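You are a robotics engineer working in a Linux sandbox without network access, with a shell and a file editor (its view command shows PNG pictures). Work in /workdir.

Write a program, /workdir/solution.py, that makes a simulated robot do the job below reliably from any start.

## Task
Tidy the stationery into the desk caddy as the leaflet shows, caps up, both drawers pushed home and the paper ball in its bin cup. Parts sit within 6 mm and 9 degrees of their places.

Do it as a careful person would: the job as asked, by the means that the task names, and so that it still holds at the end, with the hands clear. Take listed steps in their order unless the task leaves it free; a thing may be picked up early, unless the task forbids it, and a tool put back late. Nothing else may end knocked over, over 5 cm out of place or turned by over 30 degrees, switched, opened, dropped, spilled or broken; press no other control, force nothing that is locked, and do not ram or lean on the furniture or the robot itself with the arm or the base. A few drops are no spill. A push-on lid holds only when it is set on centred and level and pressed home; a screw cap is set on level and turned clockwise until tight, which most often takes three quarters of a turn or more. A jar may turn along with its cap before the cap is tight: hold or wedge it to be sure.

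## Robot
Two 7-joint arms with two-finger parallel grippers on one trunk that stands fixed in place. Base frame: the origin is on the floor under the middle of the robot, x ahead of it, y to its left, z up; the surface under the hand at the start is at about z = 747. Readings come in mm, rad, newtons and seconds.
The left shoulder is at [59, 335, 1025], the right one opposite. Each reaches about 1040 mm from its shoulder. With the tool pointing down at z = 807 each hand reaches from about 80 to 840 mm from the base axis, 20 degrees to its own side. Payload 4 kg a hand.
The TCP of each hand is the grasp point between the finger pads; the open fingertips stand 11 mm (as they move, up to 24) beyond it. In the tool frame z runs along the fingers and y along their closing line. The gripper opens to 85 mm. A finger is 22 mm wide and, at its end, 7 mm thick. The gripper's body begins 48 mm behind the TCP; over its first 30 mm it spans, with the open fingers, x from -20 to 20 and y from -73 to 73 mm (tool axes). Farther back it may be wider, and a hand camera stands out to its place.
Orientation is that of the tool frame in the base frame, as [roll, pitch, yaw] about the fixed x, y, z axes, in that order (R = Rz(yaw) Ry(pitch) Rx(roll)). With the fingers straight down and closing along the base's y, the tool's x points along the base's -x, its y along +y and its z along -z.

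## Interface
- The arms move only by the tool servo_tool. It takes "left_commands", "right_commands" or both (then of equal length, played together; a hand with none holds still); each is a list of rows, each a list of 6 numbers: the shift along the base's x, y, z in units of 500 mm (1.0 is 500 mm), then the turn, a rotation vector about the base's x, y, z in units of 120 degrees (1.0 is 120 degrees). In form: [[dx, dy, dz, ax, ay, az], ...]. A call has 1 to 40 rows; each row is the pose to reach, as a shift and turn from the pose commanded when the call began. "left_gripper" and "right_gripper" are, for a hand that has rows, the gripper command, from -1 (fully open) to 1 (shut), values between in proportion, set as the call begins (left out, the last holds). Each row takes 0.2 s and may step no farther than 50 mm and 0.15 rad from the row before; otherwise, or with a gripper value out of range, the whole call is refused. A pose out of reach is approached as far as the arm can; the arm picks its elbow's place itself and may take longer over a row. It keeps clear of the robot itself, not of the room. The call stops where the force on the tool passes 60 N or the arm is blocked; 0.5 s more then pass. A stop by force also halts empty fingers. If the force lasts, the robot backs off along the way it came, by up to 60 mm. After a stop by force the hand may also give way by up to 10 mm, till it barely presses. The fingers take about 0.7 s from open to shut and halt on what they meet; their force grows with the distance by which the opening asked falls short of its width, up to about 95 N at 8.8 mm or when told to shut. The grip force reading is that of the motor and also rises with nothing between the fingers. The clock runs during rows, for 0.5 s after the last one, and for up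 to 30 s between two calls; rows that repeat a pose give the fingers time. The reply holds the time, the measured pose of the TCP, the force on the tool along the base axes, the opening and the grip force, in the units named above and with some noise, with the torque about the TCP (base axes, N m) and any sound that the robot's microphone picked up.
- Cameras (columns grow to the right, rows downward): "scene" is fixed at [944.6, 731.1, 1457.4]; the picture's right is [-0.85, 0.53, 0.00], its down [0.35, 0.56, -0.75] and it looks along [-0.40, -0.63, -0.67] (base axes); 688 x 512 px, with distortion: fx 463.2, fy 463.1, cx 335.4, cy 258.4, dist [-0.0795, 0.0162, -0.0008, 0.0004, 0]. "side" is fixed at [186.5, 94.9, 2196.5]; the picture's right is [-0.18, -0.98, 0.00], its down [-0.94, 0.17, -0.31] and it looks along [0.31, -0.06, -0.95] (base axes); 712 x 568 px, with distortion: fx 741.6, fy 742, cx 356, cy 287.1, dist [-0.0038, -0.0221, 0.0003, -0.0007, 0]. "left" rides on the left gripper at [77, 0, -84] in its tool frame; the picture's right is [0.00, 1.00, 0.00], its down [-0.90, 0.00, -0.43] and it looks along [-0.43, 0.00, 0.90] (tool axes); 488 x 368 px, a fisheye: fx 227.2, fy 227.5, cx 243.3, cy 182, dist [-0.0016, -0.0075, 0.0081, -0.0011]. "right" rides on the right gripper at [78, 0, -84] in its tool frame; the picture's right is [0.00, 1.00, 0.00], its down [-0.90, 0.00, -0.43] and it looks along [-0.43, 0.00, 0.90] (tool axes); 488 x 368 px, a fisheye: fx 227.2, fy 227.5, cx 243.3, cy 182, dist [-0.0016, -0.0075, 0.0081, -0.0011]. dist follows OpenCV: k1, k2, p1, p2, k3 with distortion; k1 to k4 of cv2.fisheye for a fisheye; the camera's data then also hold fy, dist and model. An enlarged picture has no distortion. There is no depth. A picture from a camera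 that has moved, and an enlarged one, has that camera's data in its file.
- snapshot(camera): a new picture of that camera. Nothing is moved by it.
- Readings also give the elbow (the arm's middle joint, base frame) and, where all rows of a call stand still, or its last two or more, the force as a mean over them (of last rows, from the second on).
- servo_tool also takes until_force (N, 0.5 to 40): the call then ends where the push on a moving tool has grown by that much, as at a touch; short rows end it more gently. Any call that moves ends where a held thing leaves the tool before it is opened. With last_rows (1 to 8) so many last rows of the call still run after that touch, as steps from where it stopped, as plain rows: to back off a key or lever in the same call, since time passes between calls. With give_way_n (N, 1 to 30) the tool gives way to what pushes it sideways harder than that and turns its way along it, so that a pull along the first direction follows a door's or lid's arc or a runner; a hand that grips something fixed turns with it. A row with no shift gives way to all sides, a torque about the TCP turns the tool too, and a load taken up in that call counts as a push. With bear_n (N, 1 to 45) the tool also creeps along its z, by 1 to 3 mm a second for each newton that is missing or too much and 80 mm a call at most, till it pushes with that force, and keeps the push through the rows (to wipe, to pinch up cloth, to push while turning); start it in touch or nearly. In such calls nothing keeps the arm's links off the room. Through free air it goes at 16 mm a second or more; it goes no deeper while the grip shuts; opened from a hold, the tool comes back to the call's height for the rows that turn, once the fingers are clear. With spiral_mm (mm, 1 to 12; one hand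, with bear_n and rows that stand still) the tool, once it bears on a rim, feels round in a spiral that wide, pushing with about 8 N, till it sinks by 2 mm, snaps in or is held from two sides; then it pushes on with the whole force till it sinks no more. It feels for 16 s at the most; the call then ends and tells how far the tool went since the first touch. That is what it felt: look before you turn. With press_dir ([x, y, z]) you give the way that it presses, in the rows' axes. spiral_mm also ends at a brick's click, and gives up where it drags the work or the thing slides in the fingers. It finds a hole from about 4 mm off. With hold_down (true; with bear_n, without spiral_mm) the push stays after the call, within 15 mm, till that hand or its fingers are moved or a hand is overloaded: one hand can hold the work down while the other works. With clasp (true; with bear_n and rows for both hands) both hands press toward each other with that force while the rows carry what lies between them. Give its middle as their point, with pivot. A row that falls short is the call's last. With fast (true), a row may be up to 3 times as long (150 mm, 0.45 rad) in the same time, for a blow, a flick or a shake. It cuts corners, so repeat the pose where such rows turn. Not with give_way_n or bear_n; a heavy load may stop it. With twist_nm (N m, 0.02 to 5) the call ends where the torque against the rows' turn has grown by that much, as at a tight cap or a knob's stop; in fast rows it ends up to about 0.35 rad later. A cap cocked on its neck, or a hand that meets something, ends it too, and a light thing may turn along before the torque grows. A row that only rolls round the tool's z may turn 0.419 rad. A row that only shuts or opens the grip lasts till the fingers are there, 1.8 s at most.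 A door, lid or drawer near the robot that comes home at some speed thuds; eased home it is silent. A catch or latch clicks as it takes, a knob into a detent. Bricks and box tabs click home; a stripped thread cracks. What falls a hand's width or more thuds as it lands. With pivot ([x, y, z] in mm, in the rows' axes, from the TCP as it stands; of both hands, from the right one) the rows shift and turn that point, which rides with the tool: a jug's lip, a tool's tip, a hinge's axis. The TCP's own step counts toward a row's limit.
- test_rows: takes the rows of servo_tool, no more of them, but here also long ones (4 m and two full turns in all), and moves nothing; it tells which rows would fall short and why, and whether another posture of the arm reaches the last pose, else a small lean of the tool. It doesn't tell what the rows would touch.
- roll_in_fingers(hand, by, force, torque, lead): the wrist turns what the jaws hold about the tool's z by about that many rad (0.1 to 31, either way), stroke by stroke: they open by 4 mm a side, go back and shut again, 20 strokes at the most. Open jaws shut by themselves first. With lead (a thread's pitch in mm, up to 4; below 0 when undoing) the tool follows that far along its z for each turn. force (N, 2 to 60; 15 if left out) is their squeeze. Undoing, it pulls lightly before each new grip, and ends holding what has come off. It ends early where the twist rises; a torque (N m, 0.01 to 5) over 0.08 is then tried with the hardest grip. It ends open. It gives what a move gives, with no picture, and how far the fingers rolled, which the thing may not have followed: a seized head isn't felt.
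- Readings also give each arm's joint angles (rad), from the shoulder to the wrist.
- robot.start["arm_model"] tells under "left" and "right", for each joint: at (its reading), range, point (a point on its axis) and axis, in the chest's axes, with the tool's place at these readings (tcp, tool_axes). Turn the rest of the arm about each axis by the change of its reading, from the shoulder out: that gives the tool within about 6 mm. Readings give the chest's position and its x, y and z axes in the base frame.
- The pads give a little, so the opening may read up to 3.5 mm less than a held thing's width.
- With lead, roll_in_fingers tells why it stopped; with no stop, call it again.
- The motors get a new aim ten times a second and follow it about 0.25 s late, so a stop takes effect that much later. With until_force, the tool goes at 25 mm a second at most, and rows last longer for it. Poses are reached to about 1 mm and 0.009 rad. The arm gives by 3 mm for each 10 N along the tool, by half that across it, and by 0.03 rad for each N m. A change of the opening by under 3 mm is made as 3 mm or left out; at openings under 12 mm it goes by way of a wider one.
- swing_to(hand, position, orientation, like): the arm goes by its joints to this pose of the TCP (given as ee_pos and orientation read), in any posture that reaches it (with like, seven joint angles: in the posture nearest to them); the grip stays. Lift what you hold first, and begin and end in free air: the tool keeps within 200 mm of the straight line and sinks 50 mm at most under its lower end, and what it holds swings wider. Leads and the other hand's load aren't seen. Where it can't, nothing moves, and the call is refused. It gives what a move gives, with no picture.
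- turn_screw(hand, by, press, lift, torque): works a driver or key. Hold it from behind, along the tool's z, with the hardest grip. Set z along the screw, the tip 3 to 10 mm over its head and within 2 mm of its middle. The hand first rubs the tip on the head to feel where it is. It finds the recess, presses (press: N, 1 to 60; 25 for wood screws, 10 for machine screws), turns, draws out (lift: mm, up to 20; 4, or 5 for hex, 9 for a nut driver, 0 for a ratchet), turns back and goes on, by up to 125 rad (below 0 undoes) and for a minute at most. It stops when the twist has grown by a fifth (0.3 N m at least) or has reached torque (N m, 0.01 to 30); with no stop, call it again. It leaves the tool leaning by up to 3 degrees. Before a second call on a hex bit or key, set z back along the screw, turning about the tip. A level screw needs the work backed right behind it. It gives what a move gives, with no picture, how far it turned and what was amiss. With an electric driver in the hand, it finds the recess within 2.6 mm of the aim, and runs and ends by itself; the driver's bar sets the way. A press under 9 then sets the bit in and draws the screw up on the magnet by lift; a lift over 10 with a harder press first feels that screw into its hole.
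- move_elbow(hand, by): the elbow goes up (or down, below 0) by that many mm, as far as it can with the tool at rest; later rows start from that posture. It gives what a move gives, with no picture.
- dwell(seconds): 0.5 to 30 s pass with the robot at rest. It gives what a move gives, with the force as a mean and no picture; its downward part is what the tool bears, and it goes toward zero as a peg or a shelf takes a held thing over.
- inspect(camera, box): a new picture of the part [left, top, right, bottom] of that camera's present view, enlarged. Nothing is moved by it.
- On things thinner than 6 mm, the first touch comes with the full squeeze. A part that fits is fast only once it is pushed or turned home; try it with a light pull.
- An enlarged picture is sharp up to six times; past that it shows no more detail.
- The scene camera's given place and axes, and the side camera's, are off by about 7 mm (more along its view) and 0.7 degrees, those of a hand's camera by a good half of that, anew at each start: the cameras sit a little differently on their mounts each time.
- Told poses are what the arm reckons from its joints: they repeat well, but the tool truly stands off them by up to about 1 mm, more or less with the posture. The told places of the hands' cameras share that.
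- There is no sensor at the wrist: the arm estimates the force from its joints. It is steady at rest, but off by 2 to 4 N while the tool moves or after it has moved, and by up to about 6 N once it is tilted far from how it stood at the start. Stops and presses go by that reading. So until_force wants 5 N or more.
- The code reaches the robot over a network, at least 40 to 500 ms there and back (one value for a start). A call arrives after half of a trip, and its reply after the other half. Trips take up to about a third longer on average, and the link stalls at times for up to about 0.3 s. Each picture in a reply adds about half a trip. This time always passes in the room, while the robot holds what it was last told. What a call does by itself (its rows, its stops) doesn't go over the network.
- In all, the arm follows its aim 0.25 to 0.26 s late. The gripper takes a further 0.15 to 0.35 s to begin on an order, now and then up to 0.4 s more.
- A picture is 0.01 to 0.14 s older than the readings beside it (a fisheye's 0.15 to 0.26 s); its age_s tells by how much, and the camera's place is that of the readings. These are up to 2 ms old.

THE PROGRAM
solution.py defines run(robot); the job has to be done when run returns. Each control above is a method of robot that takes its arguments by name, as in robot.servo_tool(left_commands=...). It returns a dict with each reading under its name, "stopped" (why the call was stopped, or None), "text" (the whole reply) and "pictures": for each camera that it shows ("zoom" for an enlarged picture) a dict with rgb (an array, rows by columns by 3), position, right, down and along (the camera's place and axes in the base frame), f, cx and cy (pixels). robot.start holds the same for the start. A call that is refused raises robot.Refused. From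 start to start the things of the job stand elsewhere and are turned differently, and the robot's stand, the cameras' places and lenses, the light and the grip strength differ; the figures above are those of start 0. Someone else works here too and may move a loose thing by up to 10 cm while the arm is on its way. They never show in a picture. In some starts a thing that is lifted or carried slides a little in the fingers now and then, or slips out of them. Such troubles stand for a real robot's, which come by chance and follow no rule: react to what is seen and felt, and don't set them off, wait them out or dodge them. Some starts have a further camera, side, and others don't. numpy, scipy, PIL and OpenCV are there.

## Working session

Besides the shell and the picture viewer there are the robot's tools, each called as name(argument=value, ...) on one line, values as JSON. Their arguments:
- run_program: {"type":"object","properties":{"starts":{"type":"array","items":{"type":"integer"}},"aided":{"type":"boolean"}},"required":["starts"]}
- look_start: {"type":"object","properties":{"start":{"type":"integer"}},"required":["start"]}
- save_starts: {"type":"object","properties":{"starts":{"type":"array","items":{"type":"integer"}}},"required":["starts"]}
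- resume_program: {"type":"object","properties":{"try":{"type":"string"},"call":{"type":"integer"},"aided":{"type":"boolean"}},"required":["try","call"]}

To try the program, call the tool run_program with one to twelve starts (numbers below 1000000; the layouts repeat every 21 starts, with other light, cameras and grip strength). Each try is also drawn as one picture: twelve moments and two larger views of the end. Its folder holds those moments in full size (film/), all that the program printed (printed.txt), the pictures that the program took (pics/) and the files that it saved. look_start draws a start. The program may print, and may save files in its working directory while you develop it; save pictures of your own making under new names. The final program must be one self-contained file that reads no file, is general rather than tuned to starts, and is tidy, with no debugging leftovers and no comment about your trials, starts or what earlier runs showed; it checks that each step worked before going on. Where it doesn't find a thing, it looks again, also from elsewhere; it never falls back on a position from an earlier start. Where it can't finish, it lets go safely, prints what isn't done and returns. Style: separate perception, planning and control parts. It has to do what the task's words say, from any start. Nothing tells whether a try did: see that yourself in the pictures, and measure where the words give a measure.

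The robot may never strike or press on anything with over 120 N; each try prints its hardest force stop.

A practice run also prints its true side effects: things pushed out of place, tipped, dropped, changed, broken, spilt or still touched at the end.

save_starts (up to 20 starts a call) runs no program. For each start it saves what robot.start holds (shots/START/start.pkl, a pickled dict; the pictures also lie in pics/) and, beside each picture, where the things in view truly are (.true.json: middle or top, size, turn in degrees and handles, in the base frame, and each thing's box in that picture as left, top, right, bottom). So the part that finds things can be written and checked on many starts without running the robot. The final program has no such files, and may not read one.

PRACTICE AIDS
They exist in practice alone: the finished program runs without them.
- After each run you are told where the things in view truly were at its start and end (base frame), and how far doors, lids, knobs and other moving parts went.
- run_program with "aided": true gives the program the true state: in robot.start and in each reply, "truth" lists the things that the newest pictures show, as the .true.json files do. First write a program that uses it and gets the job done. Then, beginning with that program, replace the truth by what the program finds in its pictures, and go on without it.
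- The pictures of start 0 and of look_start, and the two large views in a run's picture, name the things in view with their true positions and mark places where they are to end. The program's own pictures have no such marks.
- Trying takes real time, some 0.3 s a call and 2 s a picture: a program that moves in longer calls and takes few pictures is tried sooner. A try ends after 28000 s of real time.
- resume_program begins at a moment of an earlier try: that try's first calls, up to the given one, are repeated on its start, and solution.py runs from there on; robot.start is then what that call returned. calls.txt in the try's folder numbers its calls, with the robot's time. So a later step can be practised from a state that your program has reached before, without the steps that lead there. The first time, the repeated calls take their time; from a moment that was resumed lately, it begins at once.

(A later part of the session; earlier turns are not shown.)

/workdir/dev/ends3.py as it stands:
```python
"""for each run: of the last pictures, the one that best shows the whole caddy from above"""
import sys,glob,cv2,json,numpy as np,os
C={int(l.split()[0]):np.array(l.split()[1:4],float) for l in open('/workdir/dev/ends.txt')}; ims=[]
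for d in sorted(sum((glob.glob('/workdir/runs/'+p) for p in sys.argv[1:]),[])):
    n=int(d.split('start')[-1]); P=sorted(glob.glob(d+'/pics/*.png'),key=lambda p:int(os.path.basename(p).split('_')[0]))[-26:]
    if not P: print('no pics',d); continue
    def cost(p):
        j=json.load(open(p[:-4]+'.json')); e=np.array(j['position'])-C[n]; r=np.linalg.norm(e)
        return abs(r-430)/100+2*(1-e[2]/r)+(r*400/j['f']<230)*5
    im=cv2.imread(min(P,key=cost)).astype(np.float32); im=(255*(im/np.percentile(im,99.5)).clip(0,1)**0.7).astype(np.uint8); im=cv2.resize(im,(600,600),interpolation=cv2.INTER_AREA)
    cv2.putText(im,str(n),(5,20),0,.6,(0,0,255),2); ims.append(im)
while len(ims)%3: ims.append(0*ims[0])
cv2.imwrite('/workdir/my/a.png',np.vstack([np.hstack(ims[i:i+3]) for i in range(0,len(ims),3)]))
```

View /workdir/my/a.png

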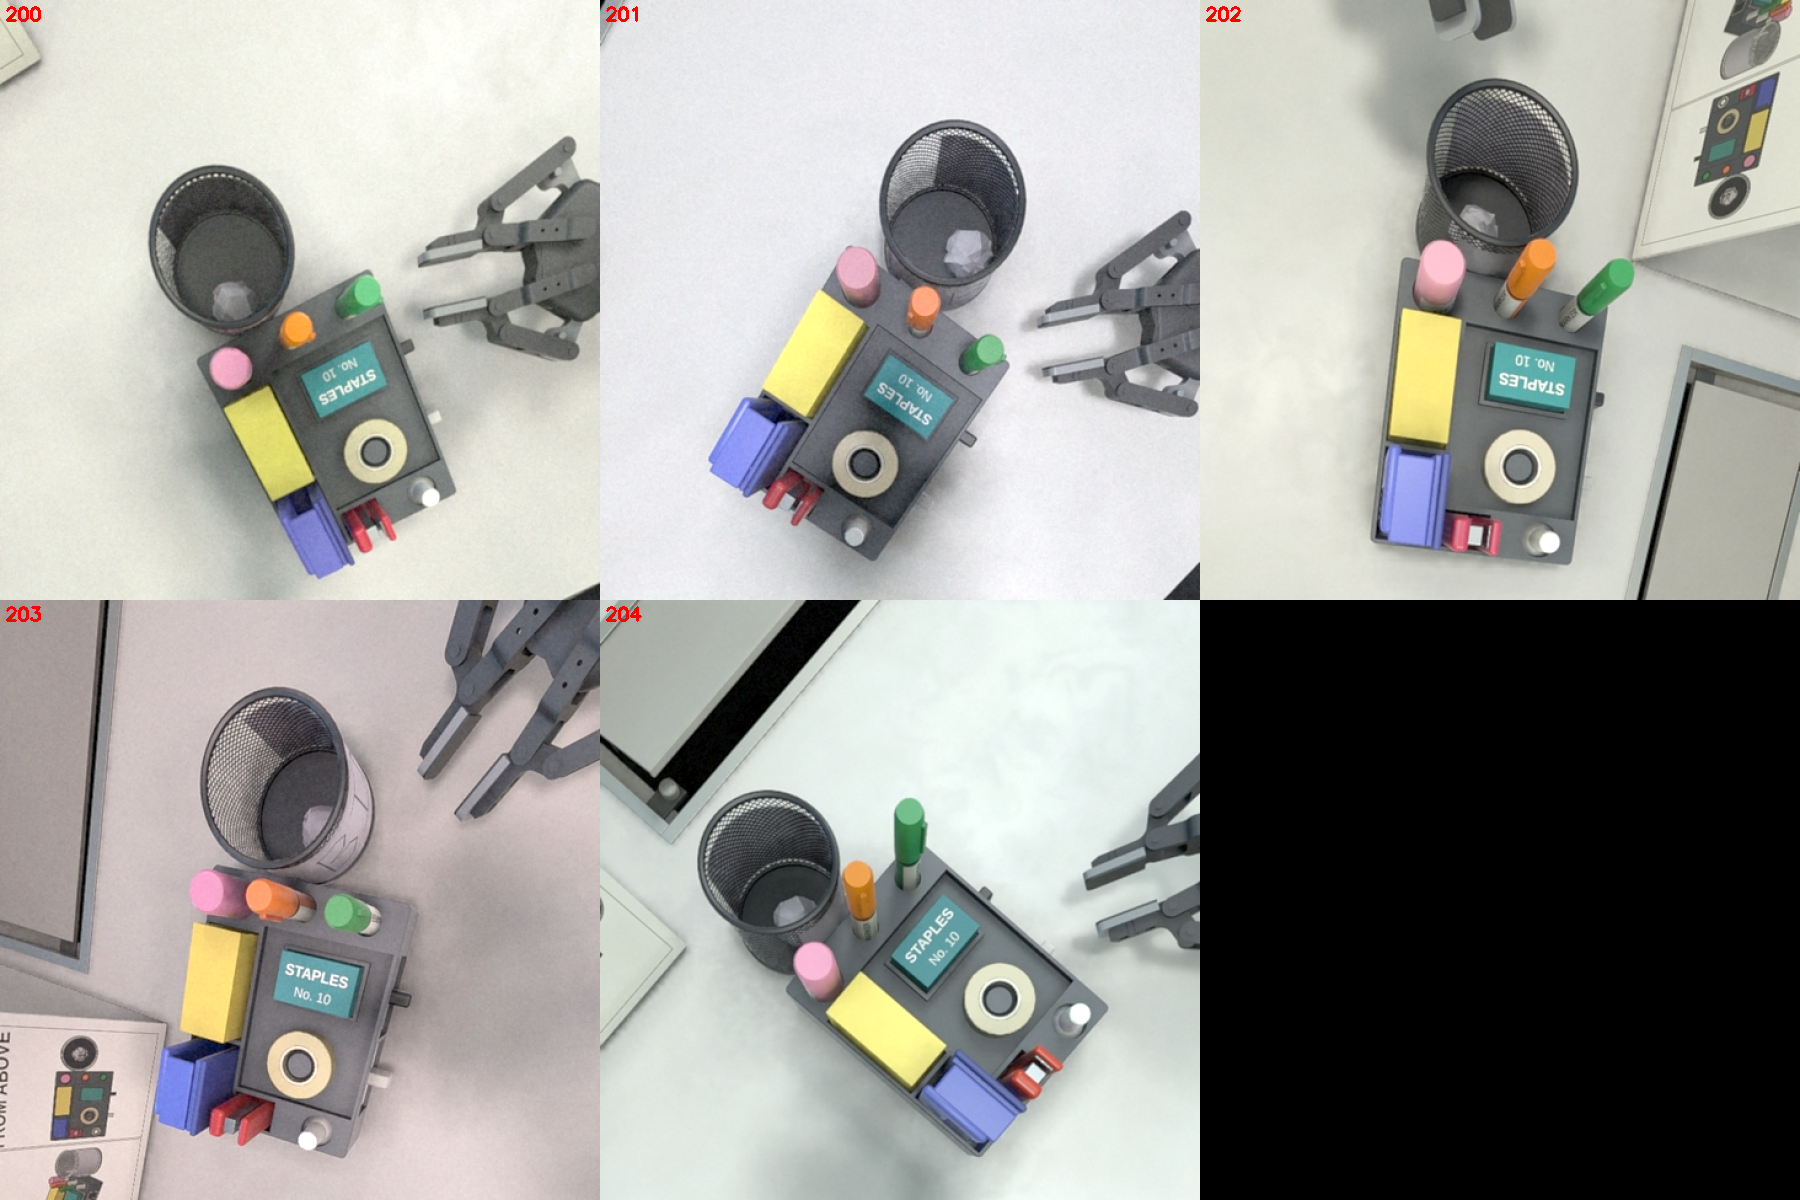

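run_program(starts=[205,206,207,208,209])

```text
start 205: the program ran to its end; ended at 1722 s after 1178 calls; force stops 0; side effects: none; picture: runs/052_start205/film.png
truly, at the start (base frame, mm): desk caddy middle [770.0, -100.0, 803.0], turned -163.0 degrees; pocket punch middle [431.0, 232.0, 772.0], turned -90.0 degrees; pocket stapler middle [712.0, 290.0, 769.0], turned 130.0 degrees; memo block middle [433.0, -13.0, 791.0], turned 125.0 degrees; paste stick middle [756.0, -278.0, 801.0], turned -102.0 degrees; correction fluid middle [580.0, -64.0, 790.0], turned -111.0 degrees; board marker middle [524.0, -346.0, 764.0], turned -96.0 degrees; board marker middle [636.0, -410.0, 764.0], turned 84.0 degrees; sticky tape middle [684.0, 446.0, 762.0], turned -7.0 degrees; staple box middle [532.0, 323.0, 764.0], turned -99.0 degrees; clip drawer middle [593.0, 133.0, 771.0], turned 20.0 degrees; clip drawer middle [542.0, -158.0, 771.0], turned -59.0 degrees; paper ball middle [677.0, -283.0, 770.0], turned -113.0 degrees; desk caddy leaflet middle [902.0, 227.0, 891.0], turned -94.0 degrees
truly, at the end (base frame, mm): desk caddy middle [630.0, -182.0, 802.0], turned -165.0 degrees; pocket punch middle [737.0, -201.0, 810.0], turned 71.0 degrees; pocket stapler middle [743.0, -161.0, 807.0], turned 71.0 degrees; memo block middle [669.0, -220.0, 796.0], turned 15.0 degrees; paste stick middle [615.0, -234.0, 807.0], turned -131.0 degrees; correction fluid middle [731.0, -111.0, 796.0], turned -67.0 degrees; board marker middle [587.0, -147.0, 823.0], turned -154.0 degrees; board marker middle [599.0, -190.0, 823.0], turned -154.0 degrees; sticky tape middle [692.0, -144.0, 806.0], turned -67.0 degrees; staple box middle [636.0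, -159.0, 808.0], turned -165.0 degrees; clip drawer middle [692.0, -136.0, 777.0], turned -165.0 degrees; clip drawer middle [635.0, -151.0, 777.0], turned -165.0 degrees; paper ball middle [548.0, -232.0, 775.0], turned 35.0 degrees
truly, parts that move: end desk cable flap turns from 0 (shut) to 95 (open) degrees: -0 at the start, -0 to -0 on the way, -0 at the end
Setback: the black drawer isn't where it was
All parts are in the caddy.

start 206: the program ran to its end; ended at 1842 s after 1106 calls; force stops 0; side effects: none; picture: runs/052_start206/film.png
truly, at the start (base frame, mm): desk caddy middle [749.0, -211.0, 796.0], turned -101.0 degrees; pocket punch middle [848.0, 262.0, 765.0], turned -66.0 degrees; pocket stapler middle [672.0, 271.0, 762.0], turned -133.0 degrees; memo block middle [613.0, -167.0, 784.0], turned -69.0 degrees; paste stick middle [743.0, -419.0, 795.0], turned 6.0 degrees; correction fluid middle [536.0, -170.0, 783.0], turned -165.0 degrees; board marker middle [691.0, -478.0, 757.0], turned -95.0 degrees; board marker middle [554.0, -526.0, 757.0], turned 61.0 degrees; sticky tape middle [787.0, -14.0, 755.0], turned -86.0 degrees; staple box middle [647.0, -63.0, 757.0], turned -52.0 degrees; clip drawer middle [658.0, 53.0, 764.0], turned -30.0 degrees; clip drawer middle [872.0, -360.0, 764.0], turned 4.0 degrees; paper ball middle [662.0, -396.0, 763.0], turned -59.0 degrees
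truly, at the end (base frame, mm): desk caddy middle [748.0, -211.0, 796.0], turned -101.0 degrees; pocket punch middle [814.0, -122.0, 803.0], turned 116.0 degrees; pocket stapler middle [779.0, -99.0, 800.0], turned 116.0 degrees; memo block middle [801.0, -193.0, 790.0], turned -101.0 degrees; paste stick middle [789.0, -249.0, 800.0], turned 58.0 degrees; correction fluid middle [728.0, -89.0, 789.0], turned -114.0 degrees; board marker middle [697.0, -234.0, 817.0], turned -90.0 degrees; board marker middle [741.0, -241.0, 817.0], turned -150.0 degrees; sticky tape middle [741.0, -138.0, 799.0], turned -123.0 degrees; staple box middle [730.0, -195.0, 801.0], turned 79.0 degrees; clip drawer middle [733.0, -135.0, 770.0], turned -101.0 degrees; clip drawer middle [722.0, -193.0, 770.0], turned -101.0 degrees; paper ball middle [730.0, -310.0, 767.0], turned -26.0 degrees
truly, parts that move: end desk cable flap turns from 0 (shut) to 95 (open) degrees: -0 at the start, -0 to -0 on the way, -0 at the end
All parts are in the caddy.

start 207: the program ran to its end; ended at 1900 s after 1076 calls; force stops 0; side effects: none; picture: runs/052_start207/film.png
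truly, at the start (base frame, mm): desk caddy middle [771.0, -93.0, 803.0], turned 7.0 degrees; pocket punch middle [428.0, 228.0, 771.0], turned -170.0 degrees; pocket stapler middle [687.0, 261.0, 768.0], turned -60.0 degrees; memo block middle [720.0, -253.0, 790.0], turned 122.0 degrees; paste stick middle [640.0, -457.0, 801.0], turned -133.0 degrees; correction fluid middle [567.0, 153.0, 790.0], turned -74.0 degrees; board marker middle [556.0, -310.0, 762.0], turned -94.0 degrees; board marker middle [646.0, -394.0, 762.0], turned 100.0 degrees; sticky tape middle [396.0, 398.0, 761.0], turned 162.0 degrees; staple box middle [668.0, 135.0, 763.0], turned -84.0 degrees; clip drawer middle [454.0, -17.0, 770.0], turned -67.0 degrees; clip drawer middle [531.0, -135.0, 770.0], turned -180.0 degrees; paper ball middle [520.0, -238.0, 769.0], turned -59.0 degrees
truly, at the end (base frame, mm): desk caddy middle [771.0, -92.0, 803.0], turned 7.0 degrees; pocket punch middle [663.0, -57.0, 810.0], turned 7.0 degrees; pocket stapler middle [650.0, -99.0, 807.0], turned 7.0 degrees; memo block middle [737.0, -47.0, 797.0], turned -173.0 degrees; paste stick middle [795.0, -39.0, 808.0], turned -74.0 degrees; correction fluid middle [657.0, -153.0, 796.0], turned -142.0 degrees; board marker middle [808.0, -134.0, 825.0], turned -87.0 degrees; board marker middle [802.0, -88.0, 825.0], turned -86.0 degrees; sticky tape middle [702.0, -123.0, 807.0], turned 85.0 degrees; staple box middle [761.0, -116.0, 809.0], turned 7.0 degrees; clip drawer middle [702.0, -131.0, 777.0], turned 7.0 degrees; clip drawer middle [763.0, -124.0, 777.0], turned 7.0 degrees; paper ball middle [846.0, -77.0, 776.0], turned 37.0 degrees
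truly, parts that move: end desk cable flap turns from 0 (shut) to 95 (open) degrees: -0 at the start, -0 to -0 on the way, -0 at the end
All parts are in the caddy.

start 208: the program ran to its end; ended at 1901 s after 1095 calls; force stops 0; side effects: none; picture: runs/052_start208/film.png
truly, at the start (base frame, mm): desk caddy middle [720.0, -168.0, 806.0], turned -128.0 degrees; pocket punch middle [433.0, 289.0, 775.0], turned 150.0 degrees; pocket stapler middle [763.0, 258.0, 772.0], turned -98.0 degrees; memo block middle [482.0, -468.0, 794.0], turned 19.0 degrees; paste stick middle [659.0, -410.0, 805.0], turned 52.0 degrees; correction fluid middle [722.0, 399.0, 794.0], turned -2.0 degrees; board marker middle [444.0, -325.0, 767.0], turned -93.0 degrees; board marker middle [453.0, -385.0, 767.0], turned 75.0 degrees; sticky tape middle [646.0, 91.0, 766.0], turned -64.0 degrees; staple box middle [595.0, 364.0, 768.0], turned -131.0 degrees; clip drawer middle [598.0, 191.0, 775.0], turned -113.0 degrees; clip drawer middle [460.0, -202.0, 775.0], turned 1.0 degrees; paper ball middle [541.0, -194.0, 774.0], turned -90.0 degrees
truly, at the end (base frame, mm): desk caddy middle [722.0, -169.0, 806.0], turned -128.0 degrees; pocket punch middle [818.0, -121.0, 813.0], turned 132.0 degrees; pocket stapler middle [800.0, -84.0, 811.0], turned 132.0 degrees; memo block middle [776.0, -177.0, 800.0], turned -128.0 degrees; paste stick middle [741.0, -220.0, 811.0], turned 44.0 degrees; correction fluid middle [759.0, -52.0, 800.0], turned -45.0 degrees; board marker middle [667.0, -165.0, 827.0], turned -147.0 degrees; board marker middle [702.0, -193.0, 827.0], turned -147.0 degrees; sticky tape middle [748.0, -101.0, 810.0], turned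 -84.0 degrees; staple box middle [713.0, -147.0, 812.0], turned -128.0 degrees; clip drawer middle [743.0, -95.0, 781.0], turned -128.0 degrees; clip drawer middle [707.0, -142.0, 781.0], turned -128.0 degrees; paper ball middle [690.0, -242.0, 778.0], turned 92.0 degrees
truly, parts that move: end desk cable flap turns from 0 (shut) to 95 (open) degrees: -0 at the start, -0 to -0 on the way, -0 at the end
All parts are in the caddy.

start 209: the program ran to its end; ended at 1814 s after 1148 calls; force stops 0; side effects: none; picture: runs/052_start209/film.png
truly, at the start (base frame, mm): desk caddy middle [792.0, -90.0, 804.0], turned 168.0 degrees; pocket punch middle [612.0, 294.0, 772.0], turned 93.0 degrees; pocket stapler middle [706.0, 408.0, 769.0], turned -106.0 degrees; memo block middle [744.0, -352.0, 791.0], turned 110.0 degrees; paste stick middle [647.0, -254.0, 802.0], turned 123.0 degrees; correction fluid middle [608.0, 188.0, 791.0], turned -56.0 degrees; board marker middle [459.0, -283.0, 764.0], turned -83.0 degrees; board marker middle [599.0, -374.0, 764.0], turned 117.0 degrees; sticky tape middle [535.0, 437.0, 762.0], turned -115.0 degrees; staple box middle [705.0, 296.0, 764.0], turned -105.0 degrees; clip drawer middle [705.0, 115.0, 772.0], turned -52.0 degrees; clip drawer middle [531.0, -42.0, 772.0], turned -121.0 degrees; paper ball middle [520.0, -159.0, 771.0], turned -107.0 degrees
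truly, at the end (base frame, mm): desk caddy middle [702.0, -197.0, 803.0], turned -148.0 degrees; pocket punch middle [811.0, -183.0, 810.0], turned 63.0 degrees; pocket stapler middle [805.0, -143.0, 808.0], turned 63.0 degrees; memo block middle [752.0, -220.0, 797.0], turned -148.0 degrees; paste stick middle [703.0, -252.0, 808.0], turned 65.0 degrees; correction fluid middle [779.0, -99.0, 797.0], turned -72.0 degrees; board marker middle [652.0, -176.0, 824.0], turned -152.0 degrees; board marker middle [675.0, -213.0, 824.0], turned -167.0 degrees; sticky tape middle [751.0, -142.0, 807.0], turned 156.0 degrees; staple box middle [702.0, -173.0, 809.0], turned -148.0 degrees; clip drawer middle [749.0, -134.0, 778.0], turned -148.0 degrees; clip drawer middle [697.0, -165.0, 778.0], turned -147.0 degrees; paper ball middle [622.0, -251.0, 775.0], turned 177.0 degrees
truly, parts that move: end desk cable flap turns from 0 (shut) to 95 (open) degrees: -0 at the start, -0 to -0 on the way, -0 at the end
Setback: the left hand met something on its way down
All parts are in the caddy.
```

```bash
cd /workdir && cat >> dev/ends.txt <<'EOF'
205 630 -182 802 -165 737 -201 810 743 -161 807 669 -220 796 615 -234 807 731 -111 796 587 -147 823 599 -190 823 692 -144 806 636 -159 808 692 -136 777 635 -151 777 548 -232 775 15 -165 -165 -165
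206 748 -211 796 -101 814 -122 803 779 -99 800 801 -193 790 789 -249 800 728 -89 789 697 -234 817 741 -241 817 741 -138 799 730 -195 801 733 -135 770 722 -193 770 730 -310 767 -101 79 -101 -101
207 771 -92 803 7 663 -57 810 650 -99 807 737 -47 797 795 -39 808 657 -153 796 808 -134 825 802 -88 825 702 -123 807 761 -116 809 702 -131 777 763 -124 777 846 -77 776 -173 7 7 7
208 722 -169 806 -128 818 -121 813 800 -84 811 776 -177 800 741 -220 811 759 -52 800 667 -165 827 702 -193 827 748 -101 810 713 -147 812 743 -95 781 707 -142 781 690 -242 778 -128 -128 -128 -128
209 702 -197 803 -148 811 -183 810 805 -143 808 752 -220 797 703 -252 808 779 -99 797 652 -176 824 675 -213 824 751 -142 807 702 -173 809 749 -134 778 697 -165 778 622 -251 775 -148 -148 -148 -147
EOF
OMP_NUM_THREADS=1 python3 dev/chk.py 205 206 207 208 209; OMP_NUM_THREADS=1 python3 dev/ends3.py '052_*'; cat dev/chk.py
```

```text
205 s 0.992 [0.8 1.  0.2 0.6 0.8 1.8 0.9 0.7 1.2 0.3 0.2] drawers out [-0.3 -0. ] ball [3. 8. 1.] yaw [0. 0. 0. 0.]
206 s 1.003 [1.1 1.1 1.4 1.2 0.8 1.8 1.4 0.5 0.7 1.  0.7] drawers out [ 0.2 -0. ] ball [ 10. -18.  -1.] yaw [0. 0. 0. 0.]
207 s 1.036 [1.5 1.6 0.8 1.2 2.1 1.1 1.3 1.  1.1 1.6 1.6] drawers out [0.4 0.9] ball [-17. -14.   2.] yaw [0. 0. 0. 0.]
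208 s 0.989 [1.4 0.6 1.2 0.4 0.6 2.3 1.  0.9 1.2 0.5 0.6] drawers out [ 0.4 -0.1] ball [-12.   1.  -0.] yaw [0. 0. 0. 0.]
209 s 1.002 [1.7 0.7 2.4 0.3 1.2 0.3 0.8 0.8 1.  1.  0.9] drawers out [-0.4  0.8] ball [  6. -16.   0.] yaw [0. 0. 0. 1.]
"""end truth (caddy x y z yaw; punch stapler memo paste fluid m m tape staples drawer drawer ball; yaws of memo staples drawers) vs places"""
exec(open('/workdir/dev/lib.py').read())
K={k.name:k for st in leaflet_steps() for k in st}
N=['punch','stapler','memo block','paste stick','correction fluid','green marker','orange marker','tape','staple box','grey drawer','black drawer','paper ball']
W=np.array([apply(K[n].seat,[np.mean(K[n].shape.solids.bounds(),0)])[0]-(42.5,0,48.2) for n in N])
for line in open('/workdir/dev/ends.txt'):
    v=list(map(float,line.split()))
    if len(sys.argv)>1 and str(int(v[0])) not in sys.argv[1:]: continue
    P=(np.reshape(v[5:41],(12,3))-v[1:4])@turn(EZ,np.radians(v[4])); s=np.sum(P[:11]*W[:11])/np.sum(W[:11]**2)
    e=np.linalg.norm(P-s*W,axis=1)
    print(int(v[0]),f's {s:.3f}',e[:11].round(1),'drawers out',-(P-s*W)[9:11,1].round(1),'ball',(P-s*W)[11].round(),'yaw',(np.array(v[41:])-v[4]+90)%180-90)
```

View /workdir/my/a.png

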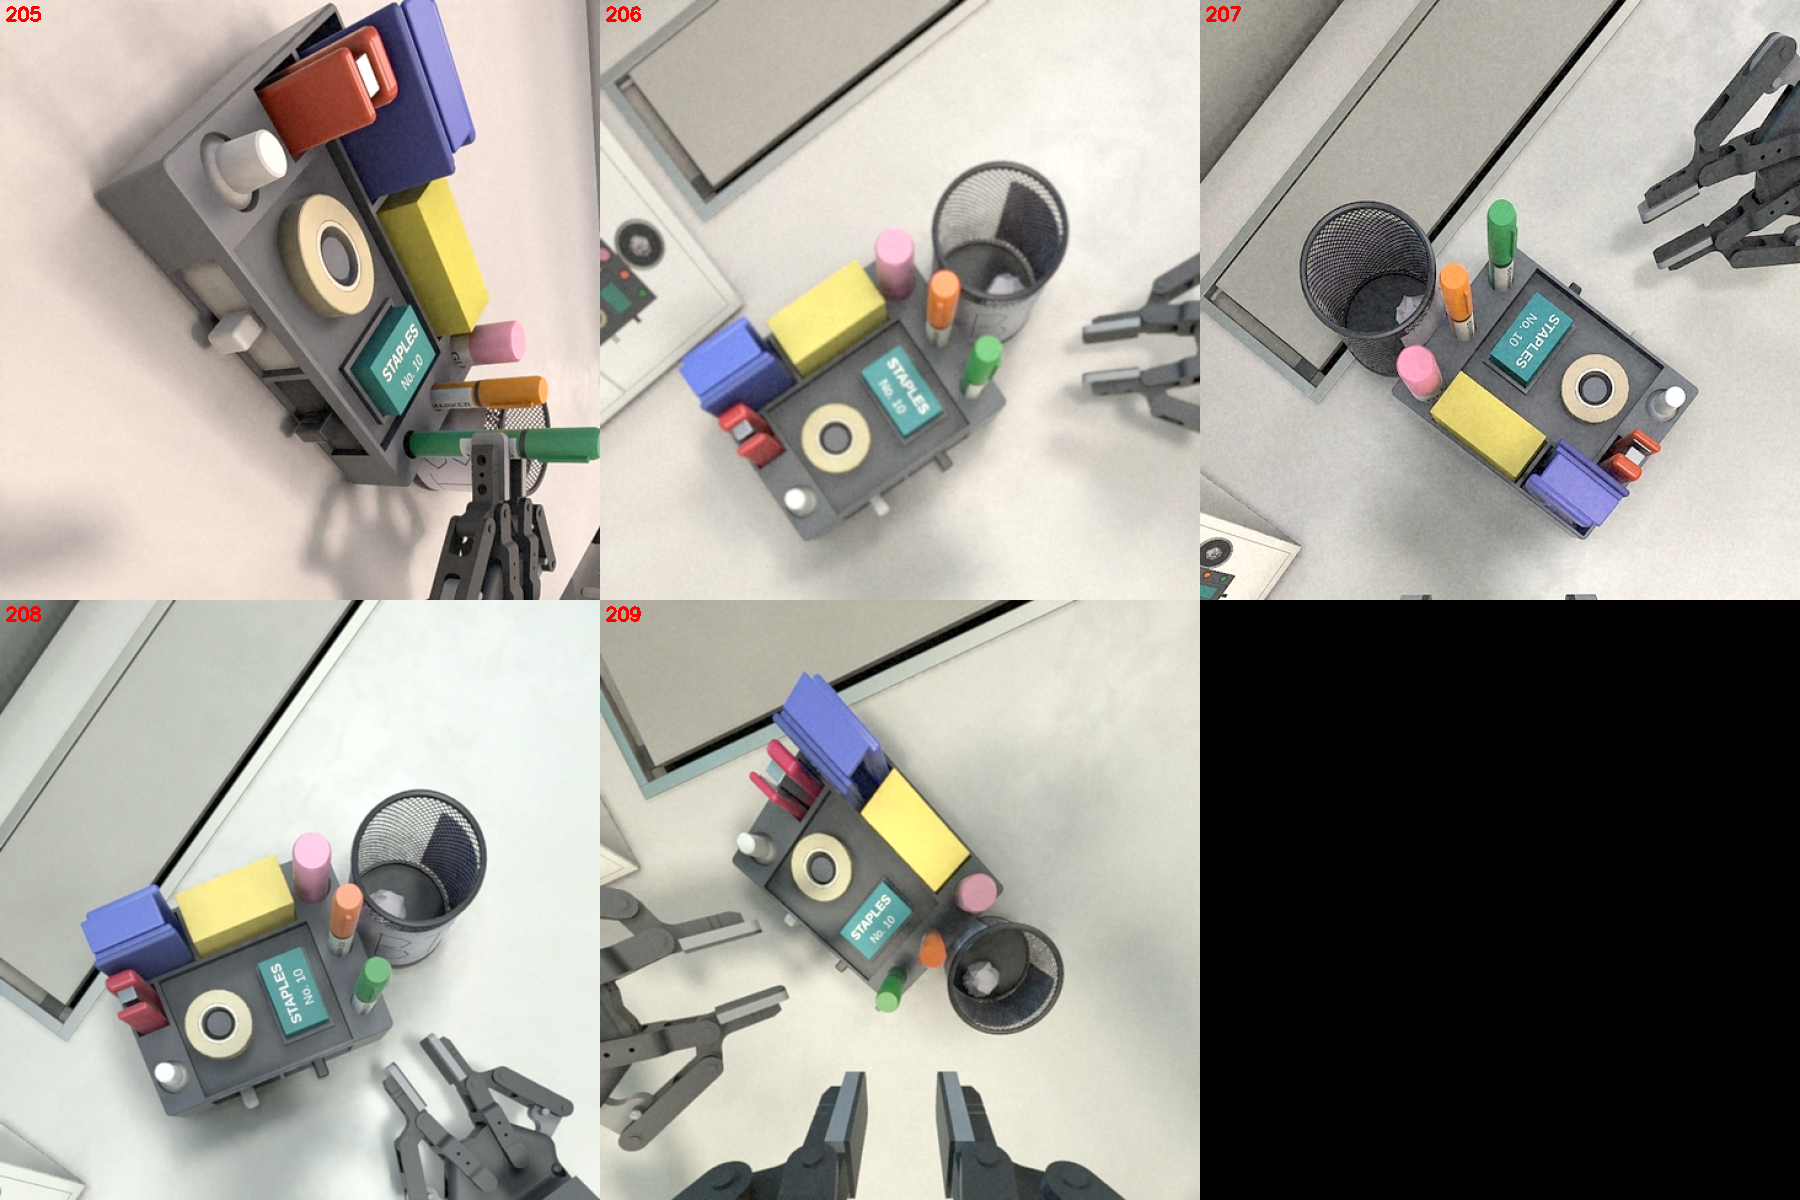

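View /workdir/runs/052_start205/film.png

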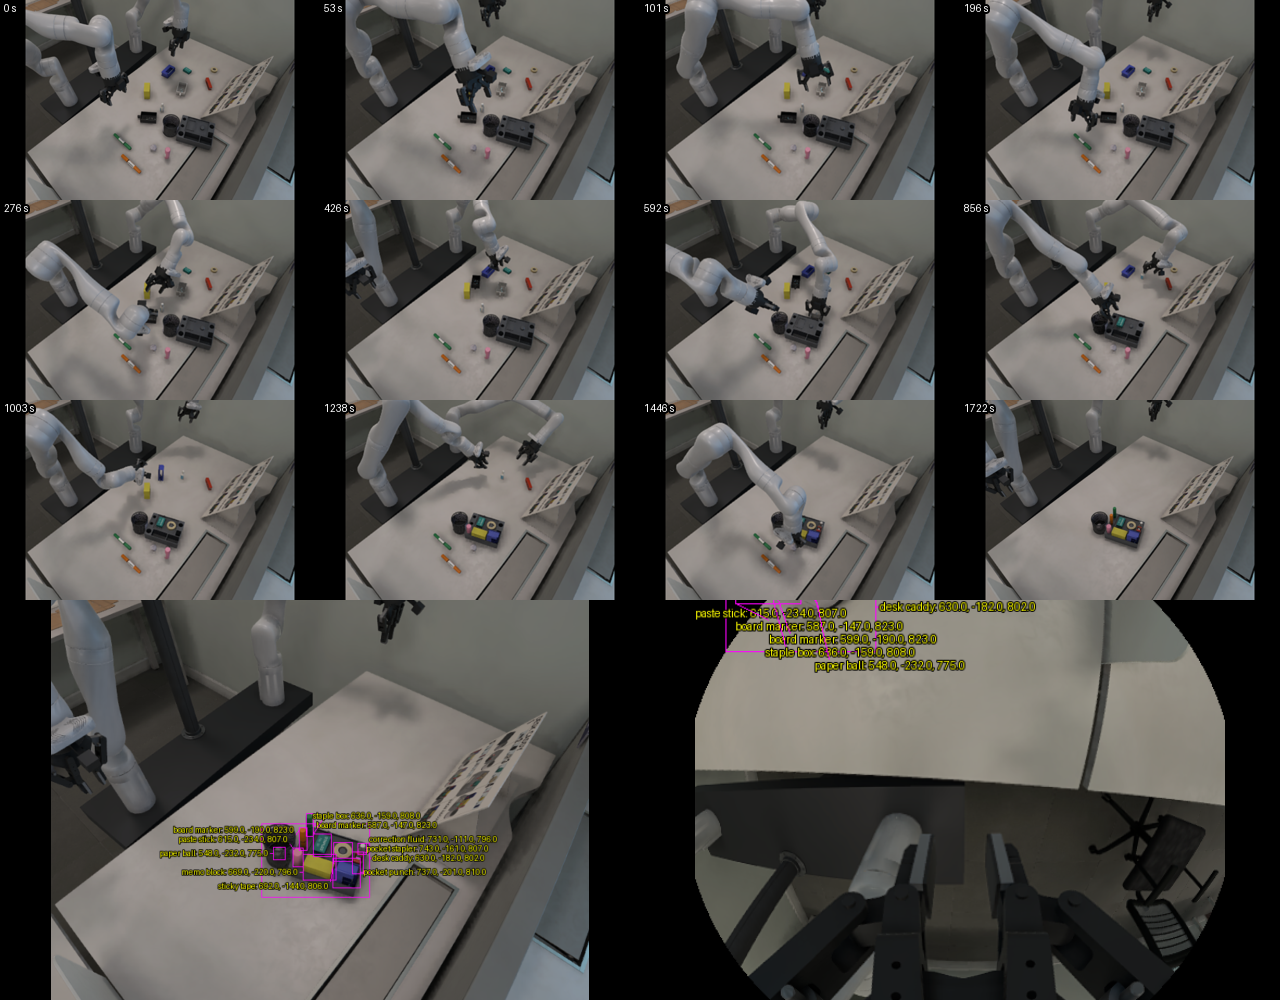

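```bash
cd /workdir && ls runs/052_start209 | head; ls runs/052_start209/pics | wc -l; head -5 runs/052_start209/calls.txt | cut -c1-300; grep -n "met something" -B14 -A6 solution.py | head -80; cat dev/keep.sh
```

```text
calls.txt
film
film.png
pics
printed.txt
solution.py
762
1 3.4 s swing_to
2 6.7 s swing_to
3 10.1 s swing_to
4 13.5 s swing_to
5 14.6 s dwell
2298-        gate = self.router(side, None).gate(poses[0])
2299-        joints, costs = arm.postures(np.array([gate, *poses]))
2300-        links = self.router(side, None).solids.clearance(arm.link_balls(joints)[1], 20).min((0, 2))
2301-        costs = np.r_[costs[:1].clip(0, 6), costs[1:]].max(0) + 0.5 * np.ptp(joints, axis=0).max(-1) ** 2
2302-        costs += Router.length(self.hands.joints(side), joints[0]) / 2500 + 0.1 * (20 - links)
2303-        order = np.argsort(costs)[:np.count_nonzero(costs < costs.min() + 2.5)]
2304-        gates = np.broadcast_to(gate, (len(order), 4, 4))
2305-        if not len(order) or not self.travel(side, gates[:1], joints[0, order[:1]], 60):
2306-            if not self.holds(OTHER[side]):
2307-                self.park(OTHER[side], gate)
2308-            if not len(order) or not self.travel(side, gates, joints[0, order]):
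2309-                raise Setback(f"no way for the {side} hand")
2310-        if gap(gate, poses[0])[0] > 1 and self.line(side, poses[0], 5, TOUCH):
2311-            self.line(side, gate)
2312:            raise Setback(f"the {side} hand met something on its way down")
2313-
2314-    def park(self, side, busy=None):
2315-        """Takes a hand up and out to its own side, away from a tool pose where the other one will work."""
2316-        arm = self.hands.arms[side]
2317-        places = grid((260, 360, 460), arm.outward * np.array([330, 450, 560]), self.desk.level + np.array([330, 450]))
2318-        tools = frame(DOWNWARD, places)
--
2813-
2814-    @contextmanager
2815-    def fingers_round(self, thing, side, tools, width):
2816-        """Brings open fingers round a thing at the first of some tool poses; a setback there takes them away again."""
2817-        grip = inverse(thing.pose) @ tools[0]
2818-        self.mover.rise(side)
2819-        self.hands.grip(side, width + 2 * GAP)
2820-        self.mover.go(side, [backed(tools[0]), *tools])
2821-        pose = self.scout.glance(thing, side)
2822-        if pose is None:
2823-            raise Setback(f"the {thing.kind.name} isn't where it was")
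2824-        thing.pose = pose
2825-        try:
2826-            if self.mover.line(side, pose @ grip, 4, TOUCH, 1.5):
2827:                raise Setback(f"the fingers met something at the {thing.kind.name}")
2828-            yield
2829-        except Setback:
2830-            thing.oriented &= thing is self.desk.caddy
2831-            self.open_and_back(side, width)
2832-            raise
2833-
# keep.sh NNN : keep a run's pictures (they get pruned) and print the log digest
cd /workdir/runs; for d in $1_*; do [ -d ../keep/$d ] || cp -r $d ../keep/$d; echo "== $d"; grep -E 'DROP|SETBACK|REFUSED|JAM|NOT HOME|HAUL|END|blocker|Trace|Error|PRINT (Not|All|Giv)|SOUND' $d/log.txt | sed 's/ dyaw.*//' | cut -c1-150 | head -${2:-22}; done
```

```bash
cd /workdir && cp -r runs/052_start209 keep/ 2>/dev/null; awk '{ $1="";$2="";$3=""; print }' runs/052_start209/calls.txt | sort | uniq -c | sort -rn | head -20; grep -v -E "^[0-9]+ [0-9.]+ s [a-z_]+$" runs/052_start209/calls.txt | cut -c1-160 | head -70; grep -n "^TOUCH" solution.py; ls runs/052_start209/pics | head -8; ls runs/052_start209/film
```

```text
    377    inspect
    354    swing_to
    209    dwell
    208    servo_tool
2079:TOUCH = 8.0      # N at which a careful move ends
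000_left.json
000_left.png
000_right.json
000_right.png
000_scene.json
000_scene.png
000_side.json
000_side.png
00_0s.png
01_54s.png
02_98s.png
03_179s.png
04_288s.png
05_450s.png
06_625s.png
07_863s.png
08_1064s.png
09_1310s.png
10_1535s.png
11_1814s.png
```

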